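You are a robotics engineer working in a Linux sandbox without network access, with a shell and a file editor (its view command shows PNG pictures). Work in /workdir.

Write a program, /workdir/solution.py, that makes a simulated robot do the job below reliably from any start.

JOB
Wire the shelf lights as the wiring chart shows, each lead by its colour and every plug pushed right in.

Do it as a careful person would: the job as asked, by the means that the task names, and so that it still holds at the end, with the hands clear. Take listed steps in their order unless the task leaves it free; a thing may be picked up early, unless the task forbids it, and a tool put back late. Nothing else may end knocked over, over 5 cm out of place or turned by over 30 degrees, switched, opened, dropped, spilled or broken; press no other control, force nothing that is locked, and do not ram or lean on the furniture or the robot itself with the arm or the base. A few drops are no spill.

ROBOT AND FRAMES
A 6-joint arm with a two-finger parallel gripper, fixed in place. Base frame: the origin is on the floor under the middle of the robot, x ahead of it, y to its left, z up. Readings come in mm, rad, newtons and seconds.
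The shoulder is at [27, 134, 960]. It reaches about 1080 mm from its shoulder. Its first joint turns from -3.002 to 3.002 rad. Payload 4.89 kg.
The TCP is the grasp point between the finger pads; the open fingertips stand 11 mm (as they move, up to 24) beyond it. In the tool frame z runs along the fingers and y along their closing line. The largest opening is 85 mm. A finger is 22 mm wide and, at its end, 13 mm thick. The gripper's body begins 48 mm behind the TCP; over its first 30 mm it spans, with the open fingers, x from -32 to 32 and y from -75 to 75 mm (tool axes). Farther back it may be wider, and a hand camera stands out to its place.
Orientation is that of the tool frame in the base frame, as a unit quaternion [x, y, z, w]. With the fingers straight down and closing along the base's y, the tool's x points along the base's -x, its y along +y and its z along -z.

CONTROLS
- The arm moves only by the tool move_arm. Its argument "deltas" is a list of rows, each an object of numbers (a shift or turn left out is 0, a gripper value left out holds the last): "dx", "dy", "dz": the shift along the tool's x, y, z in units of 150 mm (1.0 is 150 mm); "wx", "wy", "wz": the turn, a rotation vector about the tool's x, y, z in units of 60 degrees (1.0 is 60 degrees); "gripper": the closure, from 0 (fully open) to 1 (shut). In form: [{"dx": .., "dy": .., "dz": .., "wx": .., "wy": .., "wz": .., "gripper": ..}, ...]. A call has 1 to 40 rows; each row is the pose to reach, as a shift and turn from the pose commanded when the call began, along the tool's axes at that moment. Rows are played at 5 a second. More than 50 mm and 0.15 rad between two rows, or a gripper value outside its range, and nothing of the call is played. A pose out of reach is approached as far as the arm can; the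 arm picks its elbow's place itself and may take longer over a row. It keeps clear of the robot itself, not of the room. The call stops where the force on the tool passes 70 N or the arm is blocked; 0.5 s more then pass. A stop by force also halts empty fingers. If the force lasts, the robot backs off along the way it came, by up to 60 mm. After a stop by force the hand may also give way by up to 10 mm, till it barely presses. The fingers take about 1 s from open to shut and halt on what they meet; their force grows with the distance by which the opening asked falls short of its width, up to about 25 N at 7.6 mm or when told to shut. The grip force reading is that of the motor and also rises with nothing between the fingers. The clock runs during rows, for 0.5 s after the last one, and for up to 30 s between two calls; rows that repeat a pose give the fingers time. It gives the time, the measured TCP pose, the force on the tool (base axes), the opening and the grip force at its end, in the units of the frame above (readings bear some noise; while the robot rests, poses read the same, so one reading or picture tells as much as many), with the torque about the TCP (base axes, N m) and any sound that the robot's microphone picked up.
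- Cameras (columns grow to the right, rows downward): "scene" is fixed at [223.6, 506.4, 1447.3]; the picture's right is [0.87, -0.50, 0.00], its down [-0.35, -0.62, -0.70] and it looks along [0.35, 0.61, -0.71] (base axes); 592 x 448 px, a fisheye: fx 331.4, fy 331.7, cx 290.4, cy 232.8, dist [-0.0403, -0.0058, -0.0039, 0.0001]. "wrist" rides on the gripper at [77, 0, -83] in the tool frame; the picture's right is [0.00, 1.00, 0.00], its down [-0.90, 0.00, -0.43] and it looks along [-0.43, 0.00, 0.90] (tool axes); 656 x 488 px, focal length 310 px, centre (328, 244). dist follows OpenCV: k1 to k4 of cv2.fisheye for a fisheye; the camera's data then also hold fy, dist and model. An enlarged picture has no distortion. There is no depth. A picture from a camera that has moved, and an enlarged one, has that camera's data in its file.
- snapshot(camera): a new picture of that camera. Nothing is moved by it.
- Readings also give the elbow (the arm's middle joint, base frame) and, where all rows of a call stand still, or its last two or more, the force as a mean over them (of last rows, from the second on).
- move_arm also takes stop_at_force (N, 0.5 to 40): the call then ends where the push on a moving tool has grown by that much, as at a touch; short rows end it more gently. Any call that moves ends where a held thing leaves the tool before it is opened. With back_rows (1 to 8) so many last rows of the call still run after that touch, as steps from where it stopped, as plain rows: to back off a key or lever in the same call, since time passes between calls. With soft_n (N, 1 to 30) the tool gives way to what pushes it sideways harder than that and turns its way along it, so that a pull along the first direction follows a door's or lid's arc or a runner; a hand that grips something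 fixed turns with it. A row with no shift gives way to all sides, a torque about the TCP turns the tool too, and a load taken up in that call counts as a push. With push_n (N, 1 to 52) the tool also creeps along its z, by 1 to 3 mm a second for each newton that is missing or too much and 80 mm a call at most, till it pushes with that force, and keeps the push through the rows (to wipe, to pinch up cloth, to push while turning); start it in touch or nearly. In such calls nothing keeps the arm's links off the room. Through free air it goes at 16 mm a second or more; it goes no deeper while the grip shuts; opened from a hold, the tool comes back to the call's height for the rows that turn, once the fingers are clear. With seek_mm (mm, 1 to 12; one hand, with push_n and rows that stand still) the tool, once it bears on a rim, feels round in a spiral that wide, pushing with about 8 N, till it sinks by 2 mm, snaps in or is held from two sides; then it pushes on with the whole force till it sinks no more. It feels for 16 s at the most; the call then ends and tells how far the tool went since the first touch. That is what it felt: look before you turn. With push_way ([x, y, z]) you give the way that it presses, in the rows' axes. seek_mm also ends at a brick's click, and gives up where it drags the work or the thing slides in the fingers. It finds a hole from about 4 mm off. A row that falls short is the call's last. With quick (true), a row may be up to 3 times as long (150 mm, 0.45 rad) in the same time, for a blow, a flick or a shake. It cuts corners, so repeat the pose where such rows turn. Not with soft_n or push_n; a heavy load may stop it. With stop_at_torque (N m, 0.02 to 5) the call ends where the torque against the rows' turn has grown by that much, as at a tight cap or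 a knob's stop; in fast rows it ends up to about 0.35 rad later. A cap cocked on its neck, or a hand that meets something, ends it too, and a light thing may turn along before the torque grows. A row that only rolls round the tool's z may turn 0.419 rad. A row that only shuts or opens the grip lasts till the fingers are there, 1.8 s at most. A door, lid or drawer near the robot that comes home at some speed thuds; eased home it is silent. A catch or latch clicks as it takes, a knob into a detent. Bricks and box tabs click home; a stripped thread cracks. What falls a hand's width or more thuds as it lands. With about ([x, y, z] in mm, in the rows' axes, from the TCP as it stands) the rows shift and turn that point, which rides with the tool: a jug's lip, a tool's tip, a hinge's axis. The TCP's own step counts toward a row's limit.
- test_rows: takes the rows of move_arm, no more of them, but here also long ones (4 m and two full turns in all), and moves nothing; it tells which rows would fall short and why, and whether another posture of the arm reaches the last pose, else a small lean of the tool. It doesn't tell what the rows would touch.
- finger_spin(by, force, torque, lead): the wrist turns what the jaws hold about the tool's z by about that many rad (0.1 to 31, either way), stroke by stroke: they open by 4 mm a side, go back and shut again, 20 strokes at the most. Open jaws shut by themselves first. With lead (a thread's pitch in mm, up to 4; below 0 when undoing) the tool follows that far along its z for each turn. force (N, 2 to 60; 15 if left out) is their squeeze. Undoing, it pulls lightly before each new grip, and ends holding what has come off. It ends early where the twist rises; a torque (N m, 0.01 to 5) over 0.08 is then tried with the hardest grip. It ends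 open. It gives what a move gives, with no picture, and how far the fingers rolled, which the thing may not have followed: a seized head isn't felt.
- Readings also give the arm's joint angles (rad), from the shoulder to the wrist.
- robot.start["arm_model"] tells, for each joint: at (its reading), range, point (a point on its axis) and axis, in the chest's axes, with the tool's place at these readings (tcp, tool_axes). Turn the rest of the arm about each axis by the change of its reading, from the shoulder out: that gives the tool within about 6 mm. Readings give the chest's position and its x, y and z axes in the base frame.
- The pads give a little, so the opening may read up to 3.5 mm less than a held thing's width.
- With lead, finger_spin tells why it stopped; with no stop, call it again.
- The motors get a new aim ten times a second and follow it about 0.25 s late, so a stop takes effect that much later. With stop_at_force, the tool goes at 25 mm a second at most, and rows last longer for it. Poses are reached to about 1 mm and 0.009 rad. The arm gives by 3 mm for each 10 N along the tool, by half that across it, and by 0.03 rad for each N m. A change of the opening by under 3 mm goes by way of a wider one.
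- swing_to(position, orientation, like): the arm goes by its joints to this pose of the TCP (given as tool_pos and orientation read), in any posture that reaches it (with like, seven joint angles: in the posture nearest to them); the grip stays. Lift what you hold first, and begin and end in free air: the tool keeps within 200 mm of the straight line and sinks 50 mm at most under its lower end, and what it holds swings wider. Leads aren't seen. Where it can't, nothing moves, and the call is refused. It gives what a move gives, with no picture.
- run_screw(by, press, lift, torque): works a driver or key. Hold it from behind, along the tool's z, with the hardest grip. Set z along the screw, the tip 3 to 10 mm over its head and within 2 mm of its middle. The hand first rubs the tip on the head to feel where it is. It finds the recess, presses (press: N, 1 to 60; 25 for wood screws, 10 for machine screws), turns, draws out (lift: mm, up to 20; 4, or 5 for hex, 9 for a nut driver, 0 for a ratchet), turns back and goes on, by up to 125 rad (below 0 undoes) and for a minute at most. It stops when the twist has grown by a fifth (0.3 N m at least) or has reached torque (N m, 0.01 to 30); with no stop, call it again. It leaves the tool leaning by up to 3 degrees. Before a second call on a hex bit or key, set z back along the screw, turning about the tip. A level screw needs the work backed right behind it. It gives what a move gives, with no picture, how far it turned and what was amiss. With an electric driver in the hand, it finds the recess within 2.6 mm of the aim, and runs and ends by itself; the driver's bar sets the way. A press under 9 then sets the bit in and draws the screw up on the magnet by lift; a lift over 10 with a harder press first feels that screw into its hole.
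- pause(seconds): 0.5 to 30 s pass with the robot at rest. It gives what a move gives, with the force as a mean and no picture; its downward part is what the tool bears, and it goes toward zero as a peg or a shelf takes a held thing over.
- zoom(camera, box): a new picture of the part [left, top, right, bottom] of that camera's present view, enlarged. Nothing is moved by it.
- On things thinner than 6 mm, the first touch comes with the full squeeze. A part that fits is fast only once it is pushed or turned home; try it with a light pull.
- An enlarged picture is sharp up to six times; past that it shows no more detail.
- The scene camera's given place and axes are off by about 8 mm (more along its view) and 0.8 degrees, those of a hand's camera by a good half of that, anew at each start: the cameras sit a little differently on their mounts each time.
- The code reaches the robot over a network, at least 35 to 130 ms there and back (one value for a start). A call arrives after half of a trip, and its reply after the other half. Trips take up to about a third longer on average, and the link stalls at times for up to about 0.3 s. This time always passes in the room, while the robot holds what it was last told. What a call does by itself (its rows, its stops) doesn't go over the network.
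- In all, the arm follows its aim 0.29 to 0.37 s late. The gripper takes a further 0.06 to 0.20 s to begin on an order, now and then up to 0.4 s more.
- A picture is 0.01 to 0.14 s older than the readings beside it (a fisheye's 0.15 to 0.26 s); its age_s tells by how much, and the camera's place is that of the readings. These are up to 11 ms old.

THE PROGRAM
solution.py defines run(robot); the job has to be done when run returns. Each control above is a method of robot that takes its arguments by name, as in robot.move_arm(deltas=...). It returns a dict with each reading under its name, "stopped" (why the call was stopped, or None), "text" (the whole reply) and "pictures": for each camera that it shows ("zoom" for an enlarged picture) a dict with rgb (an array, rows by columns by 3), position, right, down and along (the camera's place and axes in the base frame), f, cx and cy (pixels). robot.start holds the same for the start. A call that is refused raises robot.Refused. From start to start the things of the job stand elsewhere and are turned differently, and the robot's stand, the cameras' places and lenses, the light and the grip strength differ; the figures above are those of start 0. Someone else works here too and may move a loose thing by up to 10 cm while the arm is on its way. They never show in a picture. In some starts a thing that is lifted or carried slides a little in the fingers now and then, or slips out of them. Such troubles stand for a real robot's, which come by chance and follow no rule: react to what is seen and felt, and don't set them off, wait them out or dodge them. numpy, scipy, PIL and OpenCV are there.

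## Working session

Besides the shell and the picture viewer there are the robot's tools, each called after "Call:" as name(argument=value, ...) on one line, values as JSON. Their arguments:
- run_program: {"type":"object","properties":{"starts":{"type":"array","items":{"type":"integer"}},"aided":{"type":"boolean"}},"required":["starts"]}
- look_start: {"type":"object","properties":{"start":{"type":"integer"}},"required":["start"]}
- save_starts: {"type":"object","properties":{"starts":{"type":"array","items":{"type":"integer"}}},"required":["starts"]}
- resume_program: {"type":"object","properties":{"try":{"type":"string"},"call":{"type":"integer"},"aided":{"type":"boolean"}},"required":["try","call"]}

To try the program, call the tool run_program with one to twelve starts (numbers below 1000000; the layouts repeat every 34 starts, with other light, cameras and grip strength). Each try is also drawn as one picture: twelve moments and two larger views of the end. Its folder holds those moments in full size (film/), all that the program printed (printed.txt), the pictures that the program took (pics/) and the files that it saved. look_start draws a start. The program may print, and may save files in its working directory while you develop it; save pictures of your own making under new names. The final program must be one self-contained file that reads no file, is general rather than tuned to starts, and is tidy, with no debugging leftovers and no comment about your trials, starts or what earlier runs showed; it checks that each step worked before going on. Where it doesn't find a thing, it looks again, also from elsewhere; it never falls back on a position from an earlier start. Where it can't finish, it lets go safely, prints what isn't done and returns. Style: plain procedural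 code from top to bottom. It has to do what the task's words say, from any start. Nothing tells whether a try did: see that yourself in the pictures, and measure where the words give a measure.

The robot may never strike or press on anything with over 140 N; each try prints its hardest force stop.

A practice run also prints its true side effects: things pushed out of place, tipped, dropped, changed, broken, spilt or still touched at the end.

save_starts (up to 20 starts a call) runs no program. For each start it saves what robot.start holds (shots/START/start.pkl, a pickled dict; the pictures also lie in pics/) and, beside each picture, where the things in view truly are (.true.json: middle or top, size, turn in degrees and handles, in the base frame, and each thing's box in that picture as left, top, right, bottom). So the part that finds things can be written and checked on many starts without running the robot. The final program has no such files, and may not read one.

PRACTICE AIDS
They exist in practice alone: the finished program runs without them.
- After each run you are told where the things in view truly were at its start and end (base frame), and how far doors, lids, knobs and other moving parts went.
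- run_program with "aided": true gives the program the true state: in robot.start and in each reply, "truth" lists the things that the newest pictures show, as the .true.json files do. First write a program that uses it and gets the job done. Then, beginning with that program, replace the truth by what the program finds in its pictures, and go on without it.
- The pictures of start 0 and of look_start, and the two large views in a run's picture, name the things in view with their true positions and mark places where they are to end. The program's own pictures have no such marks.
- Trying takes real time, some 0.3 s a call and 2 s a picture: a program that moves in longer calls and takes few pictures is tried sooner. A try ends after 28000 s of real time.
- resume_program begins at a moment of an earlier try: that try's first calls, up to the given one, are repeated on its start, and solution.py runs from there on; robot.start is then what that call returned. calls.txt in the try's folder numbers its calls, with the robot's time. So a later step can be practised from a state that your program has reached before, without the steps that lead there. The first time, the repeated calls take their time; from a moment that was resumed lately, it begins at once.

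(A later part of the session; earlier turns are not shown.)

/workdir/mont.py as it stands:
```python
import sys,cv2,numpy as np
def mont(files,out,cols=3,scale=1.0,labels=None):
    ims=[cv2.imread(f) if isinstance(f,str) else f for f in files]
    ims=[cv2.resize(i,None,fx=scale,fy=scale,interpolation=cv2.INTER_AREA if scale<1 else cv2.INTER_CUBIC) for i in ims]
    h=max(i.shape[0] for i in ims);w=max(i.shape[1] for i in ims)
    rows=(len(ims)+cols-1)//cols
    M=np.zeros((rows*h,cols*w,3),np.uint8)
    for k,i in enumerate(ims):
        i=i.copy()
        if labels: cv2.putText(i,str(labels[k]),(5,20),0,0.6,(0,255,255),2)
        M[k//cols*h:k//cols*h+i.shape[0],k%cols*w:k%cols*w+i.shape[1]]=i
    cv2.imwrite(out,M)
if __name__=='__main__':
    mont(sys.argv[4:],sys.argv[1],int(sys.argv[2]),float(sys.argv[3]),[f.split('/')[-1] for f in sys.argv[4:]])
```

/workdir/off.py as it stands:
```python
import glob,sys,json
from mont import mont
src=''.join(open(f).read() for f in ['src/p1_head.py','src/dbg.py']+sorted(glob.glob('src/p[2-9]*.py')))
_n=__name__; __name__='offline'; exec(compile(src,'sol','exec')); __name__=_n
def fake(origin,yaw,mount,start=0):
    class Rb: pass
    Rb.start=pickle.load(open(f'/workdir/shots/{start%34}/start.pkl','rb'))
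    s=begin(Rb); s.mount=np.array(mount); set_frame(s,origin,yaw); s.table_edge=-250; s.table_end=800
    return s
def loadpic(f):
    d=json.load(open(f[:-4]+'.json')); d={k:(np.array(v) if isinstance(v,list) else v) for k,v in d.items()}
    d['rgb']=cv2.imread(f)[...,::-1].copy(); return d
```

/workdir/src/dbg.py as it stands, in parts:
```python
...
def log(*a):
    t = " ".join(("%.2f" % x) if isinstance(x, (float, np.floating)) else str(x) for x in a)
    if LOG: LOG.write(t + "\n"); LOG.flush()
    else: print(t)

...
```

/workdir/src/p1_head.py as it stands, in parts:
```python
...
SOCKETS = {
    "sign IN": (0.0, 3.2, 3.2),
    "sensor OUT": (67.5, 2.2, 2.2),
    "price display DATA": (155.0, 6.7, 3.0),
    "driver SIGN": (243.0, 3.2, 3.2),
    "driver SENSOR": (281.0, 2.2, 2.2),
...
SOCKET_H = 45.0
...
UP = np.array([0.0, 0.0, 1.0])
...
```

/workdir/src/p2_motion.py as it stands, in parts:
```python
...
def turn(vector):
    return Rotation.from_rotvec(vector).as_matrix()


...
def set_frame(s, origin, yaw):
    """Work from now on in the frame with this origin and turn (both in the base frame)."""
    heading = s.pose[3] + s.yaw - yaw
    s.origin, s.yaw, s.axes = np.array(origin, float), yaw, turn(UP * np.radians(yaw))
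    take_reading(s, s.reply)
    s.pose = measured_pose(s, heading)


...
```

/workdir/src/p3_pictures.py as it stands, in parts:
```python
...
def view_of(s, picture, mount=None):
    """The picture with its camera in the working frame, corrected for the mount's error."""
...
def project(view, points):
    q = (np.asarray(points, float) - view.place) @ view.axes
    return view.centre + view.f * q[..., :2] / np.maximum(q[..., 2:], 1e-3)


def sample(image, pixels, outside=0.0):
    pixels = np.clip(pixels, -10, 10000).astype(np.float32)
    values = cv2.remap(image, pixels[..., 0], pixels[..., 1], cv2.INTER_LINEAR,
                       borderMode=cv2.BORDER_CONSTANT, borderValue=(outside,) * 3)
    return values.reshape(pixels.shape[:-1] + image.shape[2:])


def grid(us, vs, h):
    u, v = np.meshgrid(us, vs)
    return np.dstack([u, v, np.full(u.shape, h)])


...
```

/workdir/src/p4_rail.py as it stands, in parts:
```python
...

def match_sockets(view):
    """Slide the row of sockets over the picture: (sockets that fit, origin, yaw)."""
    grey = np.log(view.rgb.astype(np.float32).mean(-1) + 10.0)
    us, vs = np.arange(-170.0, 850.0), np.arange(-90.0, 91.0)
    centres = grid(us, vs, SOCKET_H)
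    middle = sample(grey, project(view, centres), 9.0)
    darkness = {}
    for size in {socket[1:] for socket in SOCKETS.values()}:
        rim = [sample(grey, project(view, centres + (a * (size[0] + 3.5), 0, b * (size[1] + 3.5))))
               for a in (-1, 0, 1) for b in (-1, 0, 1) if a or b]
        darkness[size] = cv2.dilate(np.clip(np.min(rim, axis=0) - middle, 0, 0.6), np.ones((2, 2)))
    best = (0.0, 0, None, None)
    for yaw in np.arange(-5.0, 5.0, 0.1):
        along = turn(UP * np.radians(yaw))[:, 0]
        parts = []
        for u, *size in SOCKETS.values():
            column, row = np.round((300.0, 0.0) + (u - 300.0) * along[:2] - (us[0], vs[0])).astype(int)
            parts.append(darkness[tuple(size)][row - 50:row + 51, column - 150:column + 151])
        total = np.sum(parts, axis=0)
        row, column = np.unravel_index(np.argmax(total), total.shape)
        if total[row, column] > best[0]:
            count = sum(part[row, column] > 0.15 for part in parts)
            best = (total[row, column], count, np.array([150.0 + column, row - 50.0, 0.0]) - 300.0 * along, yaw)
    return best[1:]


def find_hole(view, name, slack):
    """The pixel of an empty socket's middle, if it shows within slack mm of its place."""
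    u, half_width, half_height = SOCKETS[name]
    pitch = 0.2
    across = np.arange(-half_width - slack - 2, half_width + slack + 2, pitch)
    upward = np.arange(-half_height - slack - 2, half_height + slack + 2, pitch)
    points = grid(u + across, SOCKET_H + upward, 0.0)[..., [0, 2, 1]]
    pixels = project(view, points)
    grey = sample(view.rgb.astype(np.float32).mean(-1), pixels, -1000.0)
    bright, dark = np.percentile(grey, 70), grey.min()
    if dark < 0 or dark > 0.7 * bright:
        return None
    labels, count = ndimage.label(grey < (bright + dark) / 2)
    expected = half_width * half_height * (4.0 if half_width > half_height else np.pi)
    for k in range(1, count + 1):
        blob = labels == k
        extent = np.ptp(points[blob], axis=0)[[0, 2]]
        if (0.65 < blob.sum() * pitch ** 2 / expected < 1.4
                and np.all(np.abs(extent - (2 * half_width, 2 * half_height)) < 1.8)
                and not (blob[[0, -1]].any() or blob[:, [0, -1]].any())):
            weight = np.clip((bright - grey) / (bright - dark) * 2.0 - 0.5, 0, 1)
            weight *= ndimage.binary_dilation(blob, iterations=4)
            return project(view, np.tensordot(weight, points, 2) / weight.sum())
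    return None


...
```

View /workdir/v/a.jpg

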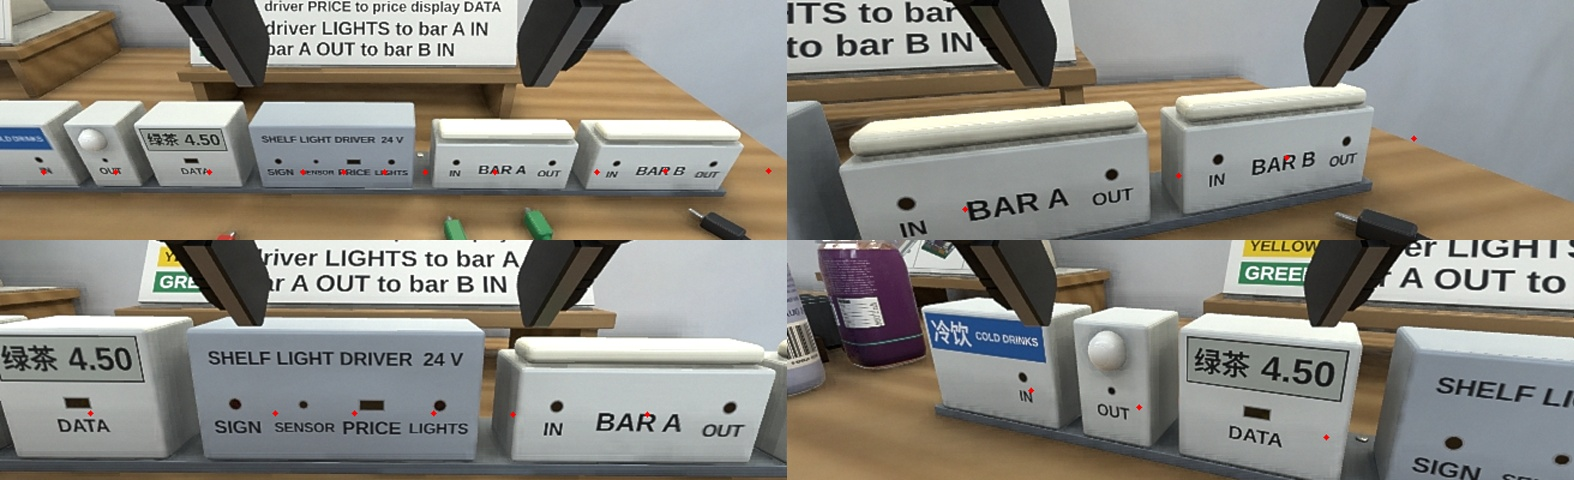

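```bash
cd /workdir && python - <<'E'
def between(p,a,b,new):
    t=open(p).read(); i=t.index(a); j=t.index(b,i); open(p,'w').write(t[:i]+new+t[j:])
between('src/p4_rail.py',"def match_sockets","def find_hole",'''def match_sockets(view, h):
    """Slide the row of sockets over the picture at this height: (score, sockets that fit, origin, yaw)."""
    grey = np.log(view.rgb.astype(np.float32).mean(-1) + 10.0)
    us, vs = np.arange(-170.0, 850.0), np.arange(-90.0, 91.0)
    centres = grid(us, vs, h)
    middle = sample(grey, project(view, centres), 9.0)
    darkness = {}
    for size in {socket[1:] for socket in SOCKETS.values()}:
        rim = [sample(grey, project(view, centres + (a * (size[0] + 3.5), 0, b * (size[1] + 3.5))))
               for a in (-1, 0, 1) for b in (-1, 0, 1) if a or b]
        darkness[size] = cv2.dilate(np.clip(np.min(rim, axis=0) - middle, 0, 0.6), np.ones((2, 2)))
    best = (0.0, 0, None, None)
    for yaw in np.arange(-5.0, 5.0, 0.1):
        along = turn(UP * np.radians(yaw))[:, 0]
        parts = []
        for u, *size in SOCKETS.values():
            column, row = np.round((300.0, 0.0) + (u - 300.0) * along[:2] - (us[0], vs[0])).astype(int)
            parts.append(darkness[tuple(size)][row - 50:row + 51, column - 150:column + 151])
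        total = np.sum(parts, axis=0)
        row, column = np.unravel_index(np.argmax(total), total.shape)
        if total[row, column] > best[0]:
            count = sum(part[row, column] > 0.15 for part in parts)
            origin = np.array([150.0 + column, row - 50.0, h - SOCKET_H]) - 300.0 * along
            best = (total[row, column], count, origin, yaw)
    return best


''')
E
cat > m3.py <<'E'
from off import *
import glob,re,time
for run in ['013_start30','013_start0','013_start4','013_start17','013_start11','013_start22','013_start27','013_start6']:
    fs=sorted(glob.glob(f'runs/{run}/pics/*wrist.png'))
    s=fake((0,0,740),0,np.zeros(6),int(run.split('start')[1]))
    g=[float(x) for x in re.findall(r'-?\d+\.?\d*',open(f'runs/{run}/log.txt').readline())]
    set_frame(s,(s.shoulder[0]+g[2],s.shoulder[1]+g[3],740),g[5])
    v=view_of(s,loadpic(fs[2])); t=time.time()
    r=[match_sockets(v,45+dh) for dh in np.arange(-12,13,2.)]
    print(run,g[1],' '.join('%.1f/%d'%x[:2] for x in r),max(r,key=lambda x:x[0])[2:],round(time.time()-t,1))
E
python m3.py; grep -h calibrated runs/013*/log.txt
```

```text
013_start30 0.75 6.4/11 6.6/11 6.6/11 6.6/11 5.5/10 3.9/7 3.4/7 3.6/7 3.7/7 3.7/7 3.3/8 2.9/6 3.0/6 (array([-71.93,  33.28, -10.  ]), np.float64(-1.2000000000000135)) 6.8
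013_start0 0.69 5.1/9 4.6/9 4.7/9 4.4/8 5.6/10 6.0/10 6.0/10 6.0/10 6.0/10 4.8/8 4.1/7 4.0/8 4.2/8 (array([-6.98, 14.14, -2.  ]), np.float64(-0.6000000000000156)) 6.6
013_start4 0.83 3.4/6 4.8/9 6.1/11 6.6/11 6.6/11 6.6/11 4.7/8 3.6/6 3.0/5 3.0/5 2.7/5 2.6/5 2.3/4 (array([-68.96,  21.71,  -6.  ]), np.float64(-0.9000000000000146)) 6.5
013_start17 0.76 4.2/10 4.0/9 4.2/10 3.9/7 5.4/9 6.0/10 6.0/10 6.0/10 6.0/10 4.5/8 3.6/6 3.7/7 3.7/7 (array([-84.98,   9.14,  -2.  ]), np.float64(-0.6000000000000156)) 6.7
013_start11 0.93 2.6/5 2.7/7 2.7/5 2.6/5 3.3/6 4.0/7 5.6/10 6.0/10 6.0/10 6.0/10 4.9/8 4.1/7 3.0/5 (array([ 9.04, -5.71,  2.  ]), np.float64(0.899999999999979)) 6.6
013_start22 0.86 4.4/9 4.1/10 4.2/9 3.8/7 5.2/10 6.0/10 6.0/10 6.0/10 6.0/10 4.7/8 3.5/8 3.3/7 3.6/7 (array([-14.94,  18.76,  -2.  ]), np.float64(-1.1000000000000139)) 6.7
013_start27 0.94 3.3/8 3.4/9 4.5/8 5.5/10 6.0/10 6.0/10 6.0/10 6.0/10 4.5/8 3.6/7 3.3/7 3.8/7 3.5/7 (array([ 1.  , 12.05, -4.  ]), np.float64(-0.20000000000001705)) 6.6
013_start6 0.93 5.7/10 4.6/8 4.6/8 5.8/10 6.0/10 6.0/10 6.0/10 6.0/10 4.8/8 4.6/8 4.3/8 4.8/8 4.2/7 (array([14.02, 18.14, -4.  ]), np.float64(-0.6000000000000156)) 6.5
calibrated 51 0.13 [ 35.64 747.73 739.7 ] -0.00 [ 0.55 -0.67 -0.52  0.   -0.    0.01]
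calibrated 51 0.12 [552.65 574.87 740.03] -44.99 [ 2.39 -2.55 -2.68  0.01 -0.    0.  ]
calibrated 51 0.18 [ 85.34 797.18 739.93] -0.01 [ 0.6   3.18  4.12  0.   -0.01  0.  ]
calibrated 51 0.15 [134.24 747.58 739.82] 0.00 [ 1.29 -0.14 -3.77  0.01  0.   -0.  ]
calibrated 51 0.17 [135.39 647.63 740.05] -0.03 [-2.08  1.6   1.46 -0.    0.   -0.01]
calibrated 3 0.01 [132.5  766.97 757.19] -2.88 [-0.89 -0.08 15.39  0.   -0.   -0.  ]
calibrated 6 0.50 [121.68 753.95 749.17] -1.02 [19.67 -8.36 14.33 -0.03 -0.03 -0.05]
calibrated 52 0.20 [ 86.41 747.41 740.2 ] -0.04 [ 1.55  2.79 -5.48  0.   -0.   -0.  ]
calibrated 51 0.16 [185.07 696.94 739.53] 0.01 [ 3.53  1.7   1.55 -0.   -0.    0.01]
```

```bash
cd /workdir && ls . src runs && cat build.sh && wc -l src/* && cat src/p1_head.py src/p2_motion.py src/p3_pictures.py
```

```text
.:
ba0.pkl
ba0.py
base.py
build.sh
geo.py
lay.pkl
lay.py
lg.sh
m1.py
m2.py
m3.py
mm.py
mont.py
off.py
pics
runs
shots
solution.py
src
start0
t.py
tails.py
v

runs:
002_start1
004_start0
005_start0
006_start0
007_start0
008_start1
008_start11
008_start12
008_start22
008_start30
009_start30
010_start0
011_start0
012_start0
012_start11
012_start17
012_start4
013_start0
013_start11
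013_start17
013_start22
013_start27
013_start30
013_start4
013_start6

src:
dbg.py
p1_head.py
p2_motion.py
p3_pictures.py
p4_rail.py
p5_plugs.py
p6_survey.py
p7_hand.py
p8_plugging.py
p8b_plan.py
p9_state.py
t1.py
t2.py
cat src/p1_head.py src/dbg.py src/p[2-9]*.py src/$1 > solution.py
   42 src/dbg.py
   77 src/p1_head.py
  112 src/p2_motion.py
   99 src/p3_pictures.py
  146 src/p4_rail.py
  146 src/p5_plugs.py
   79 src/p6_survey.py
  141 src/p7_hand.py
  188 src/p8_plugging.py
  120 src/p8b_plan.py
   12 src/p9_state.py
   12 src/t1.py
   21 src/t2.py
 1195 total
"""Wire the shelf lights: find the rail of devices, then plug in each lead by its colour.

Lengths are in mm and angles in degrees. Once the rail is found, all places are in its
frame: u runs along the sockets from the sign's, v into the devices' fronts, h up from
the table. A hand pose is (u, v, h, heading, tilt): heading 0 faces the devices, and
with a positive tilt the fingers point ahead.
"""
from itertools import permutations
from types import SimpleNamespace

import cv2
import numpy as np
from scipy import ndimage
from scipy.optimize import least_squares
from scipy.spatial.transform import Rotation

# The sockets from left to right: place along the rail, half width and half height.
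SOCKETS = {
    "sign IN": (0.0, 3.2, 3.2),
    "sensor OUT": (67.5, 2.2, 2.2),
    "price display DATA": (155.0, 6.7, 3.0),
    "driver SIGN": (243.0, 3.2, 3.2),
    "driver SENSOR": (281.0, 2.2, 2.2),
    "driver PRICE": (319.0, 6.7, 3.0),
    "driver LIGHTS": (357.0, 3.2, 3.2),
    "bar A IN": (422.0, 3.2, 3.2),
    "bar A OUT": (518.0, 3.2, 3.2),
    "bar B IN": (582.0, 3.2, 3.2),
    "bar B OUT": (678.0, 3.2, 3.2),
}
# The wiring chart: each lead's left and right socket.
CHART = {
    "red": ("sign IN", "driver SIGN"),
    "black": ("sensor OUT", "driver SENSOR"),
    "blue": ("price display DATA", "driver PRICE"),
    "yellow": ("driver LIGHTS", "bar A IN"),
    "green": ("bar A OUT", "bar B IN"),
}
# Each lead: its plugs' width and pin, its length, and how far out it hangs once plugged in.
LEADS = {
    "green": SimpleNamespace(width=15.0, pin=10.0, length=330.0, loop=150.0),
    "yellow": SimpleNamespace(width=15.0, pin=10.0, length=330.0, loop=150.0),
    "red": SimpleNamespace(width=15.0, pin=10.0, length=410.0, loop=130.0),
    "blue": SimpleNamespace(width=18.0, pin=9.0, length=360.0, loop=140.0),
    "black": SimpleNamespace(width=15.0, pin=14.0, length=380.0, loop=130.0),
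}
# A plug is a rounded box with the pin in front and a sleeve for the cable behind.
BODY, THICK, ROUNDING = 30.0, 15.0, 3.0
SLEEVE = ((-15.0, 4.5), (-25.0, 3.0))    # (place along the plug, radius)
LYING_H = 8.3

TABLE_Z = 740.0          # a work table's height, refined from the sockets
SOCKET_H = 45.0
RAIL_ENDS = (-95.0, 710.0)
RAIL_TOP = 88.0

# Hues as log(red / green) and log(blue / green), counted from the table's wood.
HUES = {
    "wood": (0.0, 0.0),
    "grey": (-0.22, 0.32),
    "red": (0.68, 0.23),
    "yellow": (-0.07, -0.84),
    "green": (-0.84, -0.04),
    "blue": (-0.64, 0.85),
}

UP = np.array([0.0, 0.0, 1.0])
CAMERA_PLACE = np.array([77.0, 0.0, -83.0])
CAMERA_LEAN = 25.5
FINGERTIP = 24.0         # beyond the TCP, with the fingers nearly shut
ARM_SPAN = 806.0         # upper arm and forearm, a little short of straight


class Trouble(Exception):
    """A step did not work out."""


# ---------------------------------------------------------------- moving the arm

def turn(vector):
    return Rotation.from_rotvec(vector).as_matrix()


def ahead(heading):
    a = np.radians(heading)
    return np.array([-np.sin(a), np.cos(a), 0.0])


def heading_of(vector):
    return np.degrees(np.arctan2(-vector[0], vector[1]))


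def wrap(angle):
    return (angle + 180.0) % 360.0 - 180.0


def hand_axes(heading, tilt):
    t = np.radians(tilt)
    z = ahead(heading) * np.sin(t) - UP * np.cos(t)
    x = -ahead(heading) * np.cos(t) - UP * np.sin(t)
    return np.column_stack([x, np.cross(z, x), z])


def in_base(s, pose):
    return s.origin + s.axes @ pose[:3], s.axes @ hand_axes(pose[3], pose[4])


def take_reading(s, reply):
    """Keep the measured hand (s.tcp, s.hand), the force and the opening."""
    s.reply = reply
    s.tcp = s.axes.T @ (np.array(reply["tool_pos"]) - s.origin)
    s.hand = s.axes.T @ Rotation.from_quat(reply["orientation"]).as_matrix()
    s.force = s.axes.T @ np.array(reply.get("mean force", reply["ft_force"]))
    s.width = reply["width"]


def measured_pose(s, near_heading):
    heading = heading_of(np.cross(s.hand[:, 1], UP))
    heading = near_heading + wrap(heading - near_heading)
    tilt = np.degrees(np.arctan2(s.hand[:, 2] @ ahead(heading), -s.hand[2, 2]))
    return np.r_[s.tcp, heading, tilt]


def set_frame(s, origin, yaw):
    """Work from now on in the frame with this origin and turn (both in the base frame)."""
    heading = s.pose[3] + s.yaw - yaw
    s.origin, s.yaw, s.axes = np.array(origin, float), yaw, turn(UP * np.radians(yaw))
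    take_reading(s, s.reply)
    s.pose = measured_pose(s, heading)


def closure(width):
    return float(np.clip((91.0 - width) / 93.0 if width < 60 else 0.0, 0.0, 1.0))


def move(s, *poses, opening=None, step=45.0, rest=1, **options):
    """Go through the poses in straight lines. Returns False if the arm was stopped."""
    path, last = [], s.pose
    for pose in np.array(poses, float):
        change = pose - last
        count = max(1.0, np.linalg.norm(change[:3]) / step, np.linalg.norm(change[3:]) / 7.5)
        path += list(np.linspace(last, pose, int(np.ceil(count)) + 1)[1:])
        last = pose
    path += [last] * rest
    for part in np.array_split(np.array(path), -(-len(path) // 22)):
        place, axes = s.aim
        rows = []
        for pose in part:
            to_place, to_axes = in_base(s, pose)
            shift = axes.T @ (to_place - place) / 150.0
            spin = Rotation.from_matrix(axes.T @ to_axes).as_rotvec() / np.radians(60)
            rows.append(dict(zip(("dx", "dy", "dz", "wx", "wy", "wz"), map(float, [*shift, *spin]))))
            if opening is not None:
                rows[-1]["gripper"] = 1.0 if opening == 0 else closure(opening)
        take_reading(s, s.robot.move_arm(deltas=rows, **options))
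        now_place, now_axes = s.origin + s.axes @ s.tcp, s.axes @ s.hand
        s.halt = s.reply["stopped"] or s.reply.get("out of reach, approached as far as the arm can")
        if s.halt:
            s.aim, s.pose = (now_place, now_axes), measured_pose(s, part[len(part) // 2, 3])
            return False
        # Rows count from the commanded pose, which is never told. In free air the
        # readings scatter round it, so their running mean keeps track of it.
        trust = 0.3 if rest and np.linalg.norm(s.force) < 2.5 else 0.0
        miss = Rotation.from_matrix(to_axes.T @ now_axes).as_rotvec()
        s.aim = (to_place + trust * (now_place - to_place), to_axes @ turn(trust * miss))
        s.pose = part[-1]
    return True


def go(s, *poses, **options):
    if not move(s, *poses, **options):
        raise Trouble("the arm was stopped: " + str(s.halt))


def reach_left(s, pose):
    """How many mm the arm has to spare at this pose; below 0 if it can't get there."""
    place, axes = in_base(s, np.asarray(pose, float))
    wrist = place - 242.0 * axes[:, 2] - s.shoulder
    swing = np.arctan2(wrist[1], wrist[0]) - np.arcsin(min(1.0, 134.0 / np.hypot(*wrist[:2])))
    side = np.array([-np.sin(swing), np.cos(swing), 0.0])
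    outward = np.cross(axes[:, 2], side)
    outward /= np.linalg.norm(outward)
    roll = np.degrees(np.arctan2(outward @ axes[:, 1], -outward @ axes[:, 0]))
    guess = np.degrees(swing) - (pose[3] + s.yaw + 90.0)
    roll = guess + wrap(roll - guess)
    stretch = np.linalg.norm(wrist - 134.0 * side - 100.0 * outward)
    return min(ARM_SPAN - stretch, stretch - 200.0, 5.0 * (168.0 - abs(roll)))


# ---------------------------------------------------------------- pictures

def view_of(s, picture, mount=None):
    """The picture with its camera in the working frame, corrected for the mount's error."""
    mount = s.mount if mount is None else mount
    left, _, right = np.linalg.svd(np.column_stack([picture[k] for k in ("right", "down", "along")]))
    axes = left @ right
    place = picture["position"] + axes @ mount[:3]
    return SimpleNamespace(picture=picture, rgb=picture["rgb"], f=picture["f"],
                           centre=np.array([picture["cx"], picture["cy"]]) - 0.5,
                           place=s.axes.T @ (place - s.origin),
                           axes=s.axes.T @ axes @ turn(mount[3:]))


def look(s):
    return view_of(s, s.robot.snapshot(camera="wrist")["pictures"]["wrist"])


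def look_closely(s, point, half_size):
    """An enlarged picture that shows about half_size mm above and below the point."""
    mount = turn(s.mount[3:])
    lean = np.radians(CAMERA_LEAN)
    axes = s.hand @ np.array([[0, -np.cos(lean), -np.sin(lean)], [1, 0, 0], [0, -np.sin(lean), np.cos(lean)]])
    q = (point - s.tcp - s.hand @ CAMERA_PLACE - axes @ s.mount[:3]) @ axes @ mount
    size = np.array(s.wrist["rgb"].shape[1::-1], float)
    half = size / 2 * np.clip(s.wrist["f"] * half_size / q[2] / (size[1] / 2), 1 / 6, 1.0)
    middle = np.clip(size / 2 + s.wrist["f"] * q[:2] / q[2], half, size - half)
    box = [int(round(x)) for x in (*(middle - half), *(middle + half))]
    return view_of(s, s.robot.zoom(camera="wrist", box=box)["pictures"]["zoom"])


def project(view, points):
    q = (np.asarray(points, float) - view.place) @ view.axes
    return view.centre + view.f * q[..., :2] / np.maximum(q[..., 2:], 1e-3)


def sample(image, pixels, outside=0.0):
    pixels = np.clip(pixels, -10, 10000).astype(np.float32)
    values = cv2.remap(image, pixels[..., 0], pixels[..., 1], cv2.INTER_LINEAR,
                       borderMode=cv2.BORDER_CONSTANT, borderValue=(outside,) * 3)
    return values.reshape(pixels.shape[:-1] + image.shape[2:])


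def grid(us, vs, h):
    u, v = np.meshgrid(us, vs)
    return np.dstack([u, v, np.full(u.shape, h)])


def box_corners(middle, half):
    return np.add(middle, np.multiply(half, [(x, y, z) for x in (-1, 1) for y in (-1, 1) for z in (-1, 1)]))


def cover(mask, view, points, value=1.0):
    """Paint over what the points' hull takes up in the view."""
    pixels = np.clip(project(view, points), -5000, 5000)
    cv2.fillConvexPoly(mask, cv2.convexHull(np.int32(np.round(pixels))), value)


def clear_of_fingers(view):
    """1 where the view can't show the wide open fingers."""
    rows, columns = view.rgb.shape[:2]
    mask = np.ones((rows, columns), np.float32)
    for side in (-1, 1):
        outline = np.array([(0.32, 0.15), (0.55, 0.15), (0.85, 0.46), (1.2, 0.46), (1.2, 0.9),
                            (0.0, 0.9), (0.0, 0.66), (0.42, 0.66), (0.32, 0.4)]) * (side, 1)
        cv2.fillPoly(mask, [np.int32(view.centre + view.f * outline)], 0.0)
    return mask


def hue_and_light(rgb):
    logs = np.log(rgb.astype(np.float32) + 6.0)
    return logs[..., [0, 2]] - logs[..., [1]], np.log(rgb.astype(np.float32).mean(-1) + 6.0)


def wood_hue(rgb):
    """The hue of the table's wood in this light, or None if none is seen."""
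    hue = hue_and_light(cv2.blur(rgb, (5, 5)))[0].reshape(-1, 2)
    warmth = hue[:, 0] - hue[:, 1]
    wood = (hue[:, 0] > 0.03) & (hue[:, 0] < 0.5) & (hue[:, 1] < -0.12) & (warmth > 0.36) & (warmth < 1.0)
    return np.median(hue[wood], axis=0) if wood.mean() > 0.02 else None


def hue_classes(rgb, wood):
    """For each name in HUES, where the picture is nearest to that hue."""
    hue = hue_and_light(rgb)[0] - wood
    nearest = np.argmin([np.linalg.norm(hue - np.float32(h), axis=-1) for h in HUES.values()], axis=0)
    return {name: nearest == k for k, name in enumerate(HUES)}


def looking_pose(s, target, distance, heading, slope):
    """The hand pose whose camera has the target just above the fingers in its picture.

    slope is the angle of the line of sight below the horizontal.
    """
    sight = ahead(heading) * np.cos(np.radians(slope)) - UP * np.sin(np.radians(slope))
    tilt = 90.0 - slope - CAMERA_LEAN + 5.0
    return np.r_[target - distance * sight - hand_axes(heading, tilt) @ CAMERA_PLACE, heading, tilt]
```

```bash
cd /workdir && cat src/p4_rail.py src/p5_plugs.py
```

```text
# ---------------------------------------------------------------- finding the rail

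def guess_rail(s, view, heading):
    """Where a long grey row stands on wood: (score, origin, yaw) in the working frame."""
    wood = wood_hue(view.rgb)
    if wood is None:
        return 0.0, None, None
    is_wood = hue_classes(cv2.blur(view.rgb, (3, 3)), wood)["wood"]
    woodiness = np.where(is_wood, 1.0, -1.0).astype(np.float32) * clear_of_fingers(view)
    us, vs = np.arange(-1200.0, 1200.0, 6.0), np.arange(300.0, 1300.0, 6.0)
    # Strips as (height, u from, u to, v from, v to, weight): wood counts up, grey down.
    strips = [(82, -80, 695, 6, 36, -0.25), (20, -80, 695, 0, 6, -0.15), (0, -80, 695, -45, -15, 0.25),
              (88, -80, 380, 60, 78, 0.15), (0, -140, -105, -6, 12, 0.1), (0, 720, 750, -6, 12, 0.1)]
    best = (0.0, None, None)
    for yaw in np.arange(heading - 70.0, heading + 70.0, 1.5):
        axes = turn(UP * np.radians(yaw))
        score = 0.0
        for h, u0, u1, v0, v1, weight in strips:
            seen = sample(woodiness, project(view, grid(us + (u0 + u1) / 2, vs + (v0 + v1) / 2, h) @ axes.T))
            score = score + weight * cv2.blur(seen, ((u1 - u0) // 6 | 1, (v1 - v0) // 6 | 1))
        row, column = np.unravel_index(np.argmax(score), score.shape)
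        if score[row, column] > best[0]:
            best = (score[row, column], axes @ [us[column], vs[row], 0.0], yaw)
    return best


def match_sockets(view, h):
    """Slide the row of sockets over the picture at this height: (score, sockets that fit, origin, yaw)."""
    grey = np.log(view.rgb.astype(np.float32).mean(-1) + 10.0)
    us, vs = np.arange(-170.0, 850.0), np.arange(-90.0, 91.0)
    centres = grid(us, vs, h)
    middle = sample(grey, project(view, centres), 9.0)
    darkness = {}
    for size in {socket[1:] for socket in SOCKETS.values()}:
        rim = [sample(grey, project(view, centres + (a * (size[0] + 3.5), 0, b * (size[1] + 3.5))))
               for a in (-1, 0, 1) for b in (-1, 0, 1) if a or b]
        darkness[size] = cv2.dilate(np.clip(np.min(rim, axis=0) - middle, 0, 0.6), np.ones((2, 2)))
    best = (0.0, 0, None, None)
    for yaw in np.arange(-5.0, 5.0, 0.1):
        along = turn(UP * np.radians(yaw))[:, 0]
        parts = []
        for u, *size in SOCKETS.values():
            column, row = np.round((300.0, 0.0) + (u - 300.0) * along[:2] - (us[0], vs[0])).astype(int)
            parts.append(darkness[tuple(size)][row - 50:row + 51, column - 150:column + 151])
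        total = np.sum(parts, axis=0)
        row, column = np.unravel_index(np.argmax(total), total.shape)
        if total[row, column] > best[0]:
            count = sum(part[row, column] > 0.15 for part in parts)
            origin = np.array([150.0 + column, row - 50.0, h - SOCKET_H]) - 300.0 * along
            best = (total[row, column], count, origin, yaw)
    return best


def find_hole(view, name, slack):
    """The pixel of an empty socket's middle, if it shows within slack mm of its place."""
    u, half_width, half_height = SOCKETS[name]
    pitch = 0.2
    across = np.arange(-half_width - slack - 2, half_width + slack + 2, pitch)
    upward = np.arange(-half_height - slack - 2, half_height + slack + 2, pitch)
    points = grid(u + across, SOCKET_H + upward, 0.0)[..., [0, 2, 1]]
    pixels = project(view, points)
    grey = sample(view.rgb.astype(np.float32).mean(-1), pixels, -1000.0)
    bright, dark = np.percentile(grey, 70), grey.min()
    if dark < 0 or dark > 0.7 * bright:
        return None
    labels, count = ndimage.label(grey < (bright + dark) / 2)
    expected = half_width * half_height * (4.0 if half_width > half_height else np.pi)
    for k in range(1, count + 1):
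        blob = labels == k
        extent = np.ptp(points[blob], axis=0)[[0, 2]]
        if (0.65 < blob.sum() * pitch ** 2 / expected < 1.4
                and np.all(np.abs(extent - (2 * half_width, 2 * half_height)) < 1.8)
                and not (blob[[0, -1]].any() or blob[:, [0, -1]].any())):
            weight = np.clip((bright - grey) / (bright - dark) * 2.0 - 0.5, 0, 1)
            weight *= ndimage.binary_dilation(blob, iterations=4)
            return project(view, np.tensordot(weight, points, 2) / weight.sum())
    return None


def adjust_rail(s, pictures, slack):
    """Fit the rail's place and the camera's mount to the holes in all the pictures."""
    sightings = []
    for picture in pictures:
        view = view_of(s, picture)
        holes = {name: find_hole(view, name, slack) for name in SOCKETS}
        holes = {name: pixel for name, pixel in holes.items() if pixel is not None}
        if holes:
            sightings.append((picture, np.array([(SOCKETS[name][0], 0.0, SOCKET_H) for name in holes]),
                              np.array(list(holes.values()))))
    if sum(len(pixels) for _, _, pixels in sightings) < 3:
        return 0, np.inf

    def misses(x):
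        axes = turn(UP * np.radians(x[3]))
        errors = [(project(view_of(s, picture, x[4:]), x[:3] + points @ axes.T) - pixels).ravel()
                  for picture, points, pixels in sightings]
        return np.concatenate(errors + [[(s.origin[2] + x[2] - TABLE_Z) * 0.03], x[4:7] * 0.06, x[7:] * 30.0])

    fit = least_squares(misses, np.r_[np.zeros(4), s.mount], loss="soft_l1", f_scale=0.4, x_scale="jac")
    s.mount = fit.x[4:]
    set_frame(s, s.origin + s.axes @ fit.x[:3], s.yaw + fit.x[3])
    errors = np.linalg.norm(fit.fun[:-7].reshape(-1, 2), axis=1)
    return len(errors), np.median(errors)


def find_rail(s):
    """Look round for the rail, then make its frame the working frame."""
    for heading in (-45.0, -15.0, -75.0, -40.0, 20.0, -110.0):
        go(s, np.r_[s.pose[:2], max(s.pose[2], 350.0), s.pose[3:]], opening=85, rest=0)
        set_frame(s, (s.shoulder[0], s.shoulder[1], TABLE_Z), 0.0)
        move(s, np.r_[450.0 * ahead(heading) + 480.0 * UP, heading, 10.0], rest=2)
        score, origin, yaw = guess_rail(s, look(s), heading)
        log("guess", heading, score, origin, yaw)
        if score < 0.5:
            continue
        set_frame(s, s.origin + origin, yaw)
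        go(s, looking_pose(s, np.array([290.0, 0.0, SOCKET_H]), 350.0, 0.0, 38.0), rest=2)
        view = look(s)
        count, origin, yaw = match_sockets(view)
        log("match", count, origin, yaw)
        if count >= 7:
            set_frame(s, s.origin + s.axes @ origin, s.yaw + yaw)
            return view.picture
    raise Trouble("the rail of devices was not found")


def calibrate(s, first_picture):
    """See the sockets from many sides, to pin down both the rail and the camera's mount."""
    pictures = [first_picture]
    adjust_rail(s, pictures, 5.0)
    sights = [(520, 190, -20, 25), (400, 190, -35, 30), (300, 180, 0, 22), (300, 200, 0, 62),
              (260, 190, 35, 30), (90, 180, 20, 25), (120, 190, -25, 45)]
    for attempt in range(2):
        for u, distance, heading, slope in sights:
            pose = looking_pose(s, np.array([u, 0.0, SOCKET_H]), distance + 15 * attempt, heading, slope)
            if reach_left(s, pose) > 0:
                go(s, pose, rest=2)
                pictures.append(look(s).picture)
                adjust_rail(s, pictures, 5.0)
        count, error = adjust_rail(s, pictures, 2.0)
        log("calibrated", count, error, s.origin, s.yaw, s.mount)
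        if count >= 22 and error < 0.8:
            return
    raise Trouble("the sockets could not be measured")


# ---------------------------------------------------------------- seeing plugs
# A plug's pose is its body's middle and its axes (right, ahead to the pin, up).

def plug_at(centre, heading):
    return SimpleNamespace(centre=np.array(centre, float), axes=turn(UP * np.radians(heading)))


def plug_shape(colour):
    """Points on the rounded body and on the cable's sleeve, in the plug's own axes."""
    half = np.array([LEADS[colour].width / 2, BODY / 2, THICK / 2]) - ROUNDING
    a, b = np.meshgrid(np.linspace(0, np.pi / 2, 5), np.linspace(0, np.pi / 2, 5))
    bulge = ROUNDING * np.dstack([np.cos(a) * np.cos(b), np.sin(a) * np.cos(b), np.sin(b)]).reshape(-1, 3)
    body = np.vstack([(half + bulge) * (x, y, z) for x in (-1, 1) for y in (-1, 1) for z in (-1, 1)])
    ring = np.linspace(0, 2 * np.pi, 28, endpoint=False)
    sleeve = np.vstack([np.column_stack([r * np.cos(ring), np.full(28, y), r * np.sin(ring)])
                        for y, r in SLEEVE])
    return body, sleeve


def silhouette(view, colour, plug, spacing=1.0):
    """Points of the plug (own axes) on its outline in the view, and the outward normals."""
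    parts = []
    for points in plug_shape(colour):
        pixels = project(view, plug.centre + points @ plug.axes.T).astype(np.float32)
        order = cv2.convexHull(pixels, returnPoints=False).ravel()
        parts.append((points[order], pixels[order]))
    scale = view.f / np.linalg.norm(plug.centre - view.place)
    found, normals = [], []
    for (points, pixels), (_, other) in zip(parts, parts[::-1]):
        sides = np.roll(pixels, -1, axis=0) - pixels
        lengths = np.linalg.norm(sides, axis=1) + 1e-9
        ends = np.cumsum(lengths)
        for at in np.arange(0.0, ends[-1], spacing * scale):
            k = np.searchsorted(ends, at)
            share = 1.0 - (ends[k] - at) / lengths[k]
            point = points[k] + share * (points[(k + 1) % len(points)] - points[k])
            pixel = tuple(map(float, pixels[k] + share * sides[k]))
            if point[1] > SLEEVE[1][0] + 0.3 and cv2.pointPolygonTest(other, pixel, True) < -0.6 * scale:
                found.append(point)
                normals.append(np.array([sides[k, 1], -sides[k, 0]]) / lengths[k])
    return np.array(found), np.array(normals), scale


def lead_mask(s, rgb, colour):
    """From 0 to 1: how much each pixel looks like a lead of this colour."""
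    hue, light = hue_and_light(cv2.GaussianBlur(rgb, (0, 0), 0.6))
    own = "grey" if colour == "black" else colour
    distances = {name: np.linalg.norm(hue - s.wood - np.float32(h), axis=-1) for name, h in HUES.items()}
    lead = np.min([d for name, d in distances.items() if name != own], axis=0) - distances[own]
    mask = np.clip(0.5 + lead / 0.3, 0, 1)
    if colour == "black":
        wood = distances["wood"] < 0.2
        level = np.median(light[wood]) if wood.mean() > 0.03 else np.percentile(light, 70)
        mask *= np.clip(0.5 + (level - 0.1 - light) / 0.2, 0, 1)
    return mask.astype(np.float32)


def edges_near(view, mask, pixels, normals, reach, scale):
    """Along each normal, the offset in pixels to where the plug ends, and whether it does."""
    side = int(max(2, round(0.9 * scale)))
    offsets = np.arange(-int(reach) - side - 2, int(reach) + side + 3)
    lines = pixels[:, None] + offsets[None, :, None] * normals[:, None]
    inside = sample(mask, lines, 0.5)
    step = ndimage.correlate1d(inside, np.r_[np.ones(side), 0, -np.ones(side)] / side, axis=1)
    step[:, np.abs(offsets) > reach] = -1.0
    best = np.argmax(step - 0.15 * np.abs(offsets) / reach, axis=1)
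    colours = np.sqrt(sample(view.rgb.astype(np.float32), lines))
    slope = np.linalg.norm(np.gradient(colours, axis=1), axis=2) ** 2
    slope *= np.abs(offsets[None] - offsets[best, None]) <= min(side, 2)
    return slope @ offsets / (slope.sum(1) + 1e-6), step[np.arange(len(best)), best] > 0.5


def fit_plug(s, views, colour, guess, spread, reaches=(5.0, 3.0, 1.5, 0.8, 0.6), hidden=None):
    """Fit the plug's outline to the views. spread is the doubt in the guess (3 x mm, 3 x deg).

    Returns the pose, with .seen (the outline's share that fits) and .error (mm).
    """
    masks = [lead_mask(s, view.rgb, colour) for view in views]

    def posed(x):
        return SimpleNamespace(centre=guess.centre + guess.axes @ x[:3],
                               axes=guess.axes @ turn(np.radians(x[3:])))

    def misses(x):
        plug = posed(x)
        return np.concatenate([((project(view, plug.centre + points @ plug.axes.T) - edges) * normals).sum(1) / scale
                               for view, points, normals, edges, scale in matches] + [0.3 * x / spread])

    x = np.zeros(6)
    for reach in reaches:
        plug, matches, total = posed(x), [], 0
        for view, mask in zip(views, masks):
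            points, normals, scale = silhouette(view, colour, plug)
            pixels = project(view, plug.centre + points @ plug.axes.T)
            offsets, good = edges_near(view, mask, pixels, normals, max(2.0, reach * scale), scale)
            shown = np.ones(len(points), bool)
            if hidden is not None:
                shown = sample(hidden, pixels + 0.5 * scale * normals) < 0.5
            good &= shown
            total += shown.sum()
            matches.append((view, points[good], normals[good], (pixels + offsets[:, None] * normals)[good], scale))
        fit = least_squares(misses, x, loss="cauchy", f_scale=reach / 2, max_nfev=12)
        x = fit.x
    plug, errors = posed(x), np.abs(fit.fun[:-6])
    plug.seen = (errors < max(0.4, reaches[-1] / 2)).sum() / max(total, 1)
    plug.error = np.median(errors) if len(errors) else np.inf
    log_fit(views, matches, plug, colour)
    return plug


def find_plugs(s, view, colour, h=LYING_H):
    """All that looks like a loose plug of this colour in the view, each with a .score."""
    mask = lead_mask(s, view.rgb, colour)
    shown = clear_of_fingers(view)
    for name in s.seated:
        cover(shown, view, box_corners((SOCKETS[name][0], -20.0, SOCKET_H), (11.0, 22.0, 9.0)), 0.0)
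    us, vs = np.arange(-200.0, s.table_end), np.arange(s.table_edge - 15.0, 0.0)
    above = sample(mask * shown, project(view, grid(us, vs, h))) > 0.5
    if colour == "black":
        above &= (vs[:, None] > s.table_edge) & (vs[:, None] < -9)
    depth = ndimage.distance_transform_edt(ndimage.binary_closing(above, iterations=1))
    labels, count = ndimage.label(depth > 5.0)
    plugs = []
    for k in range(1, count + 1):
        rows, columns = np.nonzero(labels == k)
        if len(rows) < 12 or len(rows) > 1500 or depth[rows, columns].max() > 18:
            continue
        middle = np.array([us[columns].mean(), vs[rows].mean(), h])
        best = None
        for heading in np.arange(-180.0, 180.0, 10.0):
            plug = plug_at(middle, heading)
            points, normals, scale = silhouette(view, colour, plug, 2.5)
            pixels = project(view, middle + points @ plug.axes.T)
            probes = project(view, middle + np.outer([-20, -25, -29, 21, 25, 29], plug.axes[:, 1]))
            shifts = grid(np.arange(-9.0, 9.1, 1.5), np.arange(-9.0, 9.1, 1.5), 0.0).reshape(-1, 3)
            moved = (project(view, middle + shifts) - project(view, middle))[:, None]
            gap = max(1.3, 1.8 * scale) * normals
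            score = (0.7 * (sample(mask, pixels - gap + moved) - sample(mask, pixels + gap + moved, 0.5)).mean(1)
                     + sample(mask, probes + moved) @ np.repeat([0.1, -0.1], 3))
            if best is None or score.max() > best.score:
                best = plug_at(middle + shifts[np.argmax(score)], heading)
                best.score = score.max()
        plugs.append(best)
    return plugs
```

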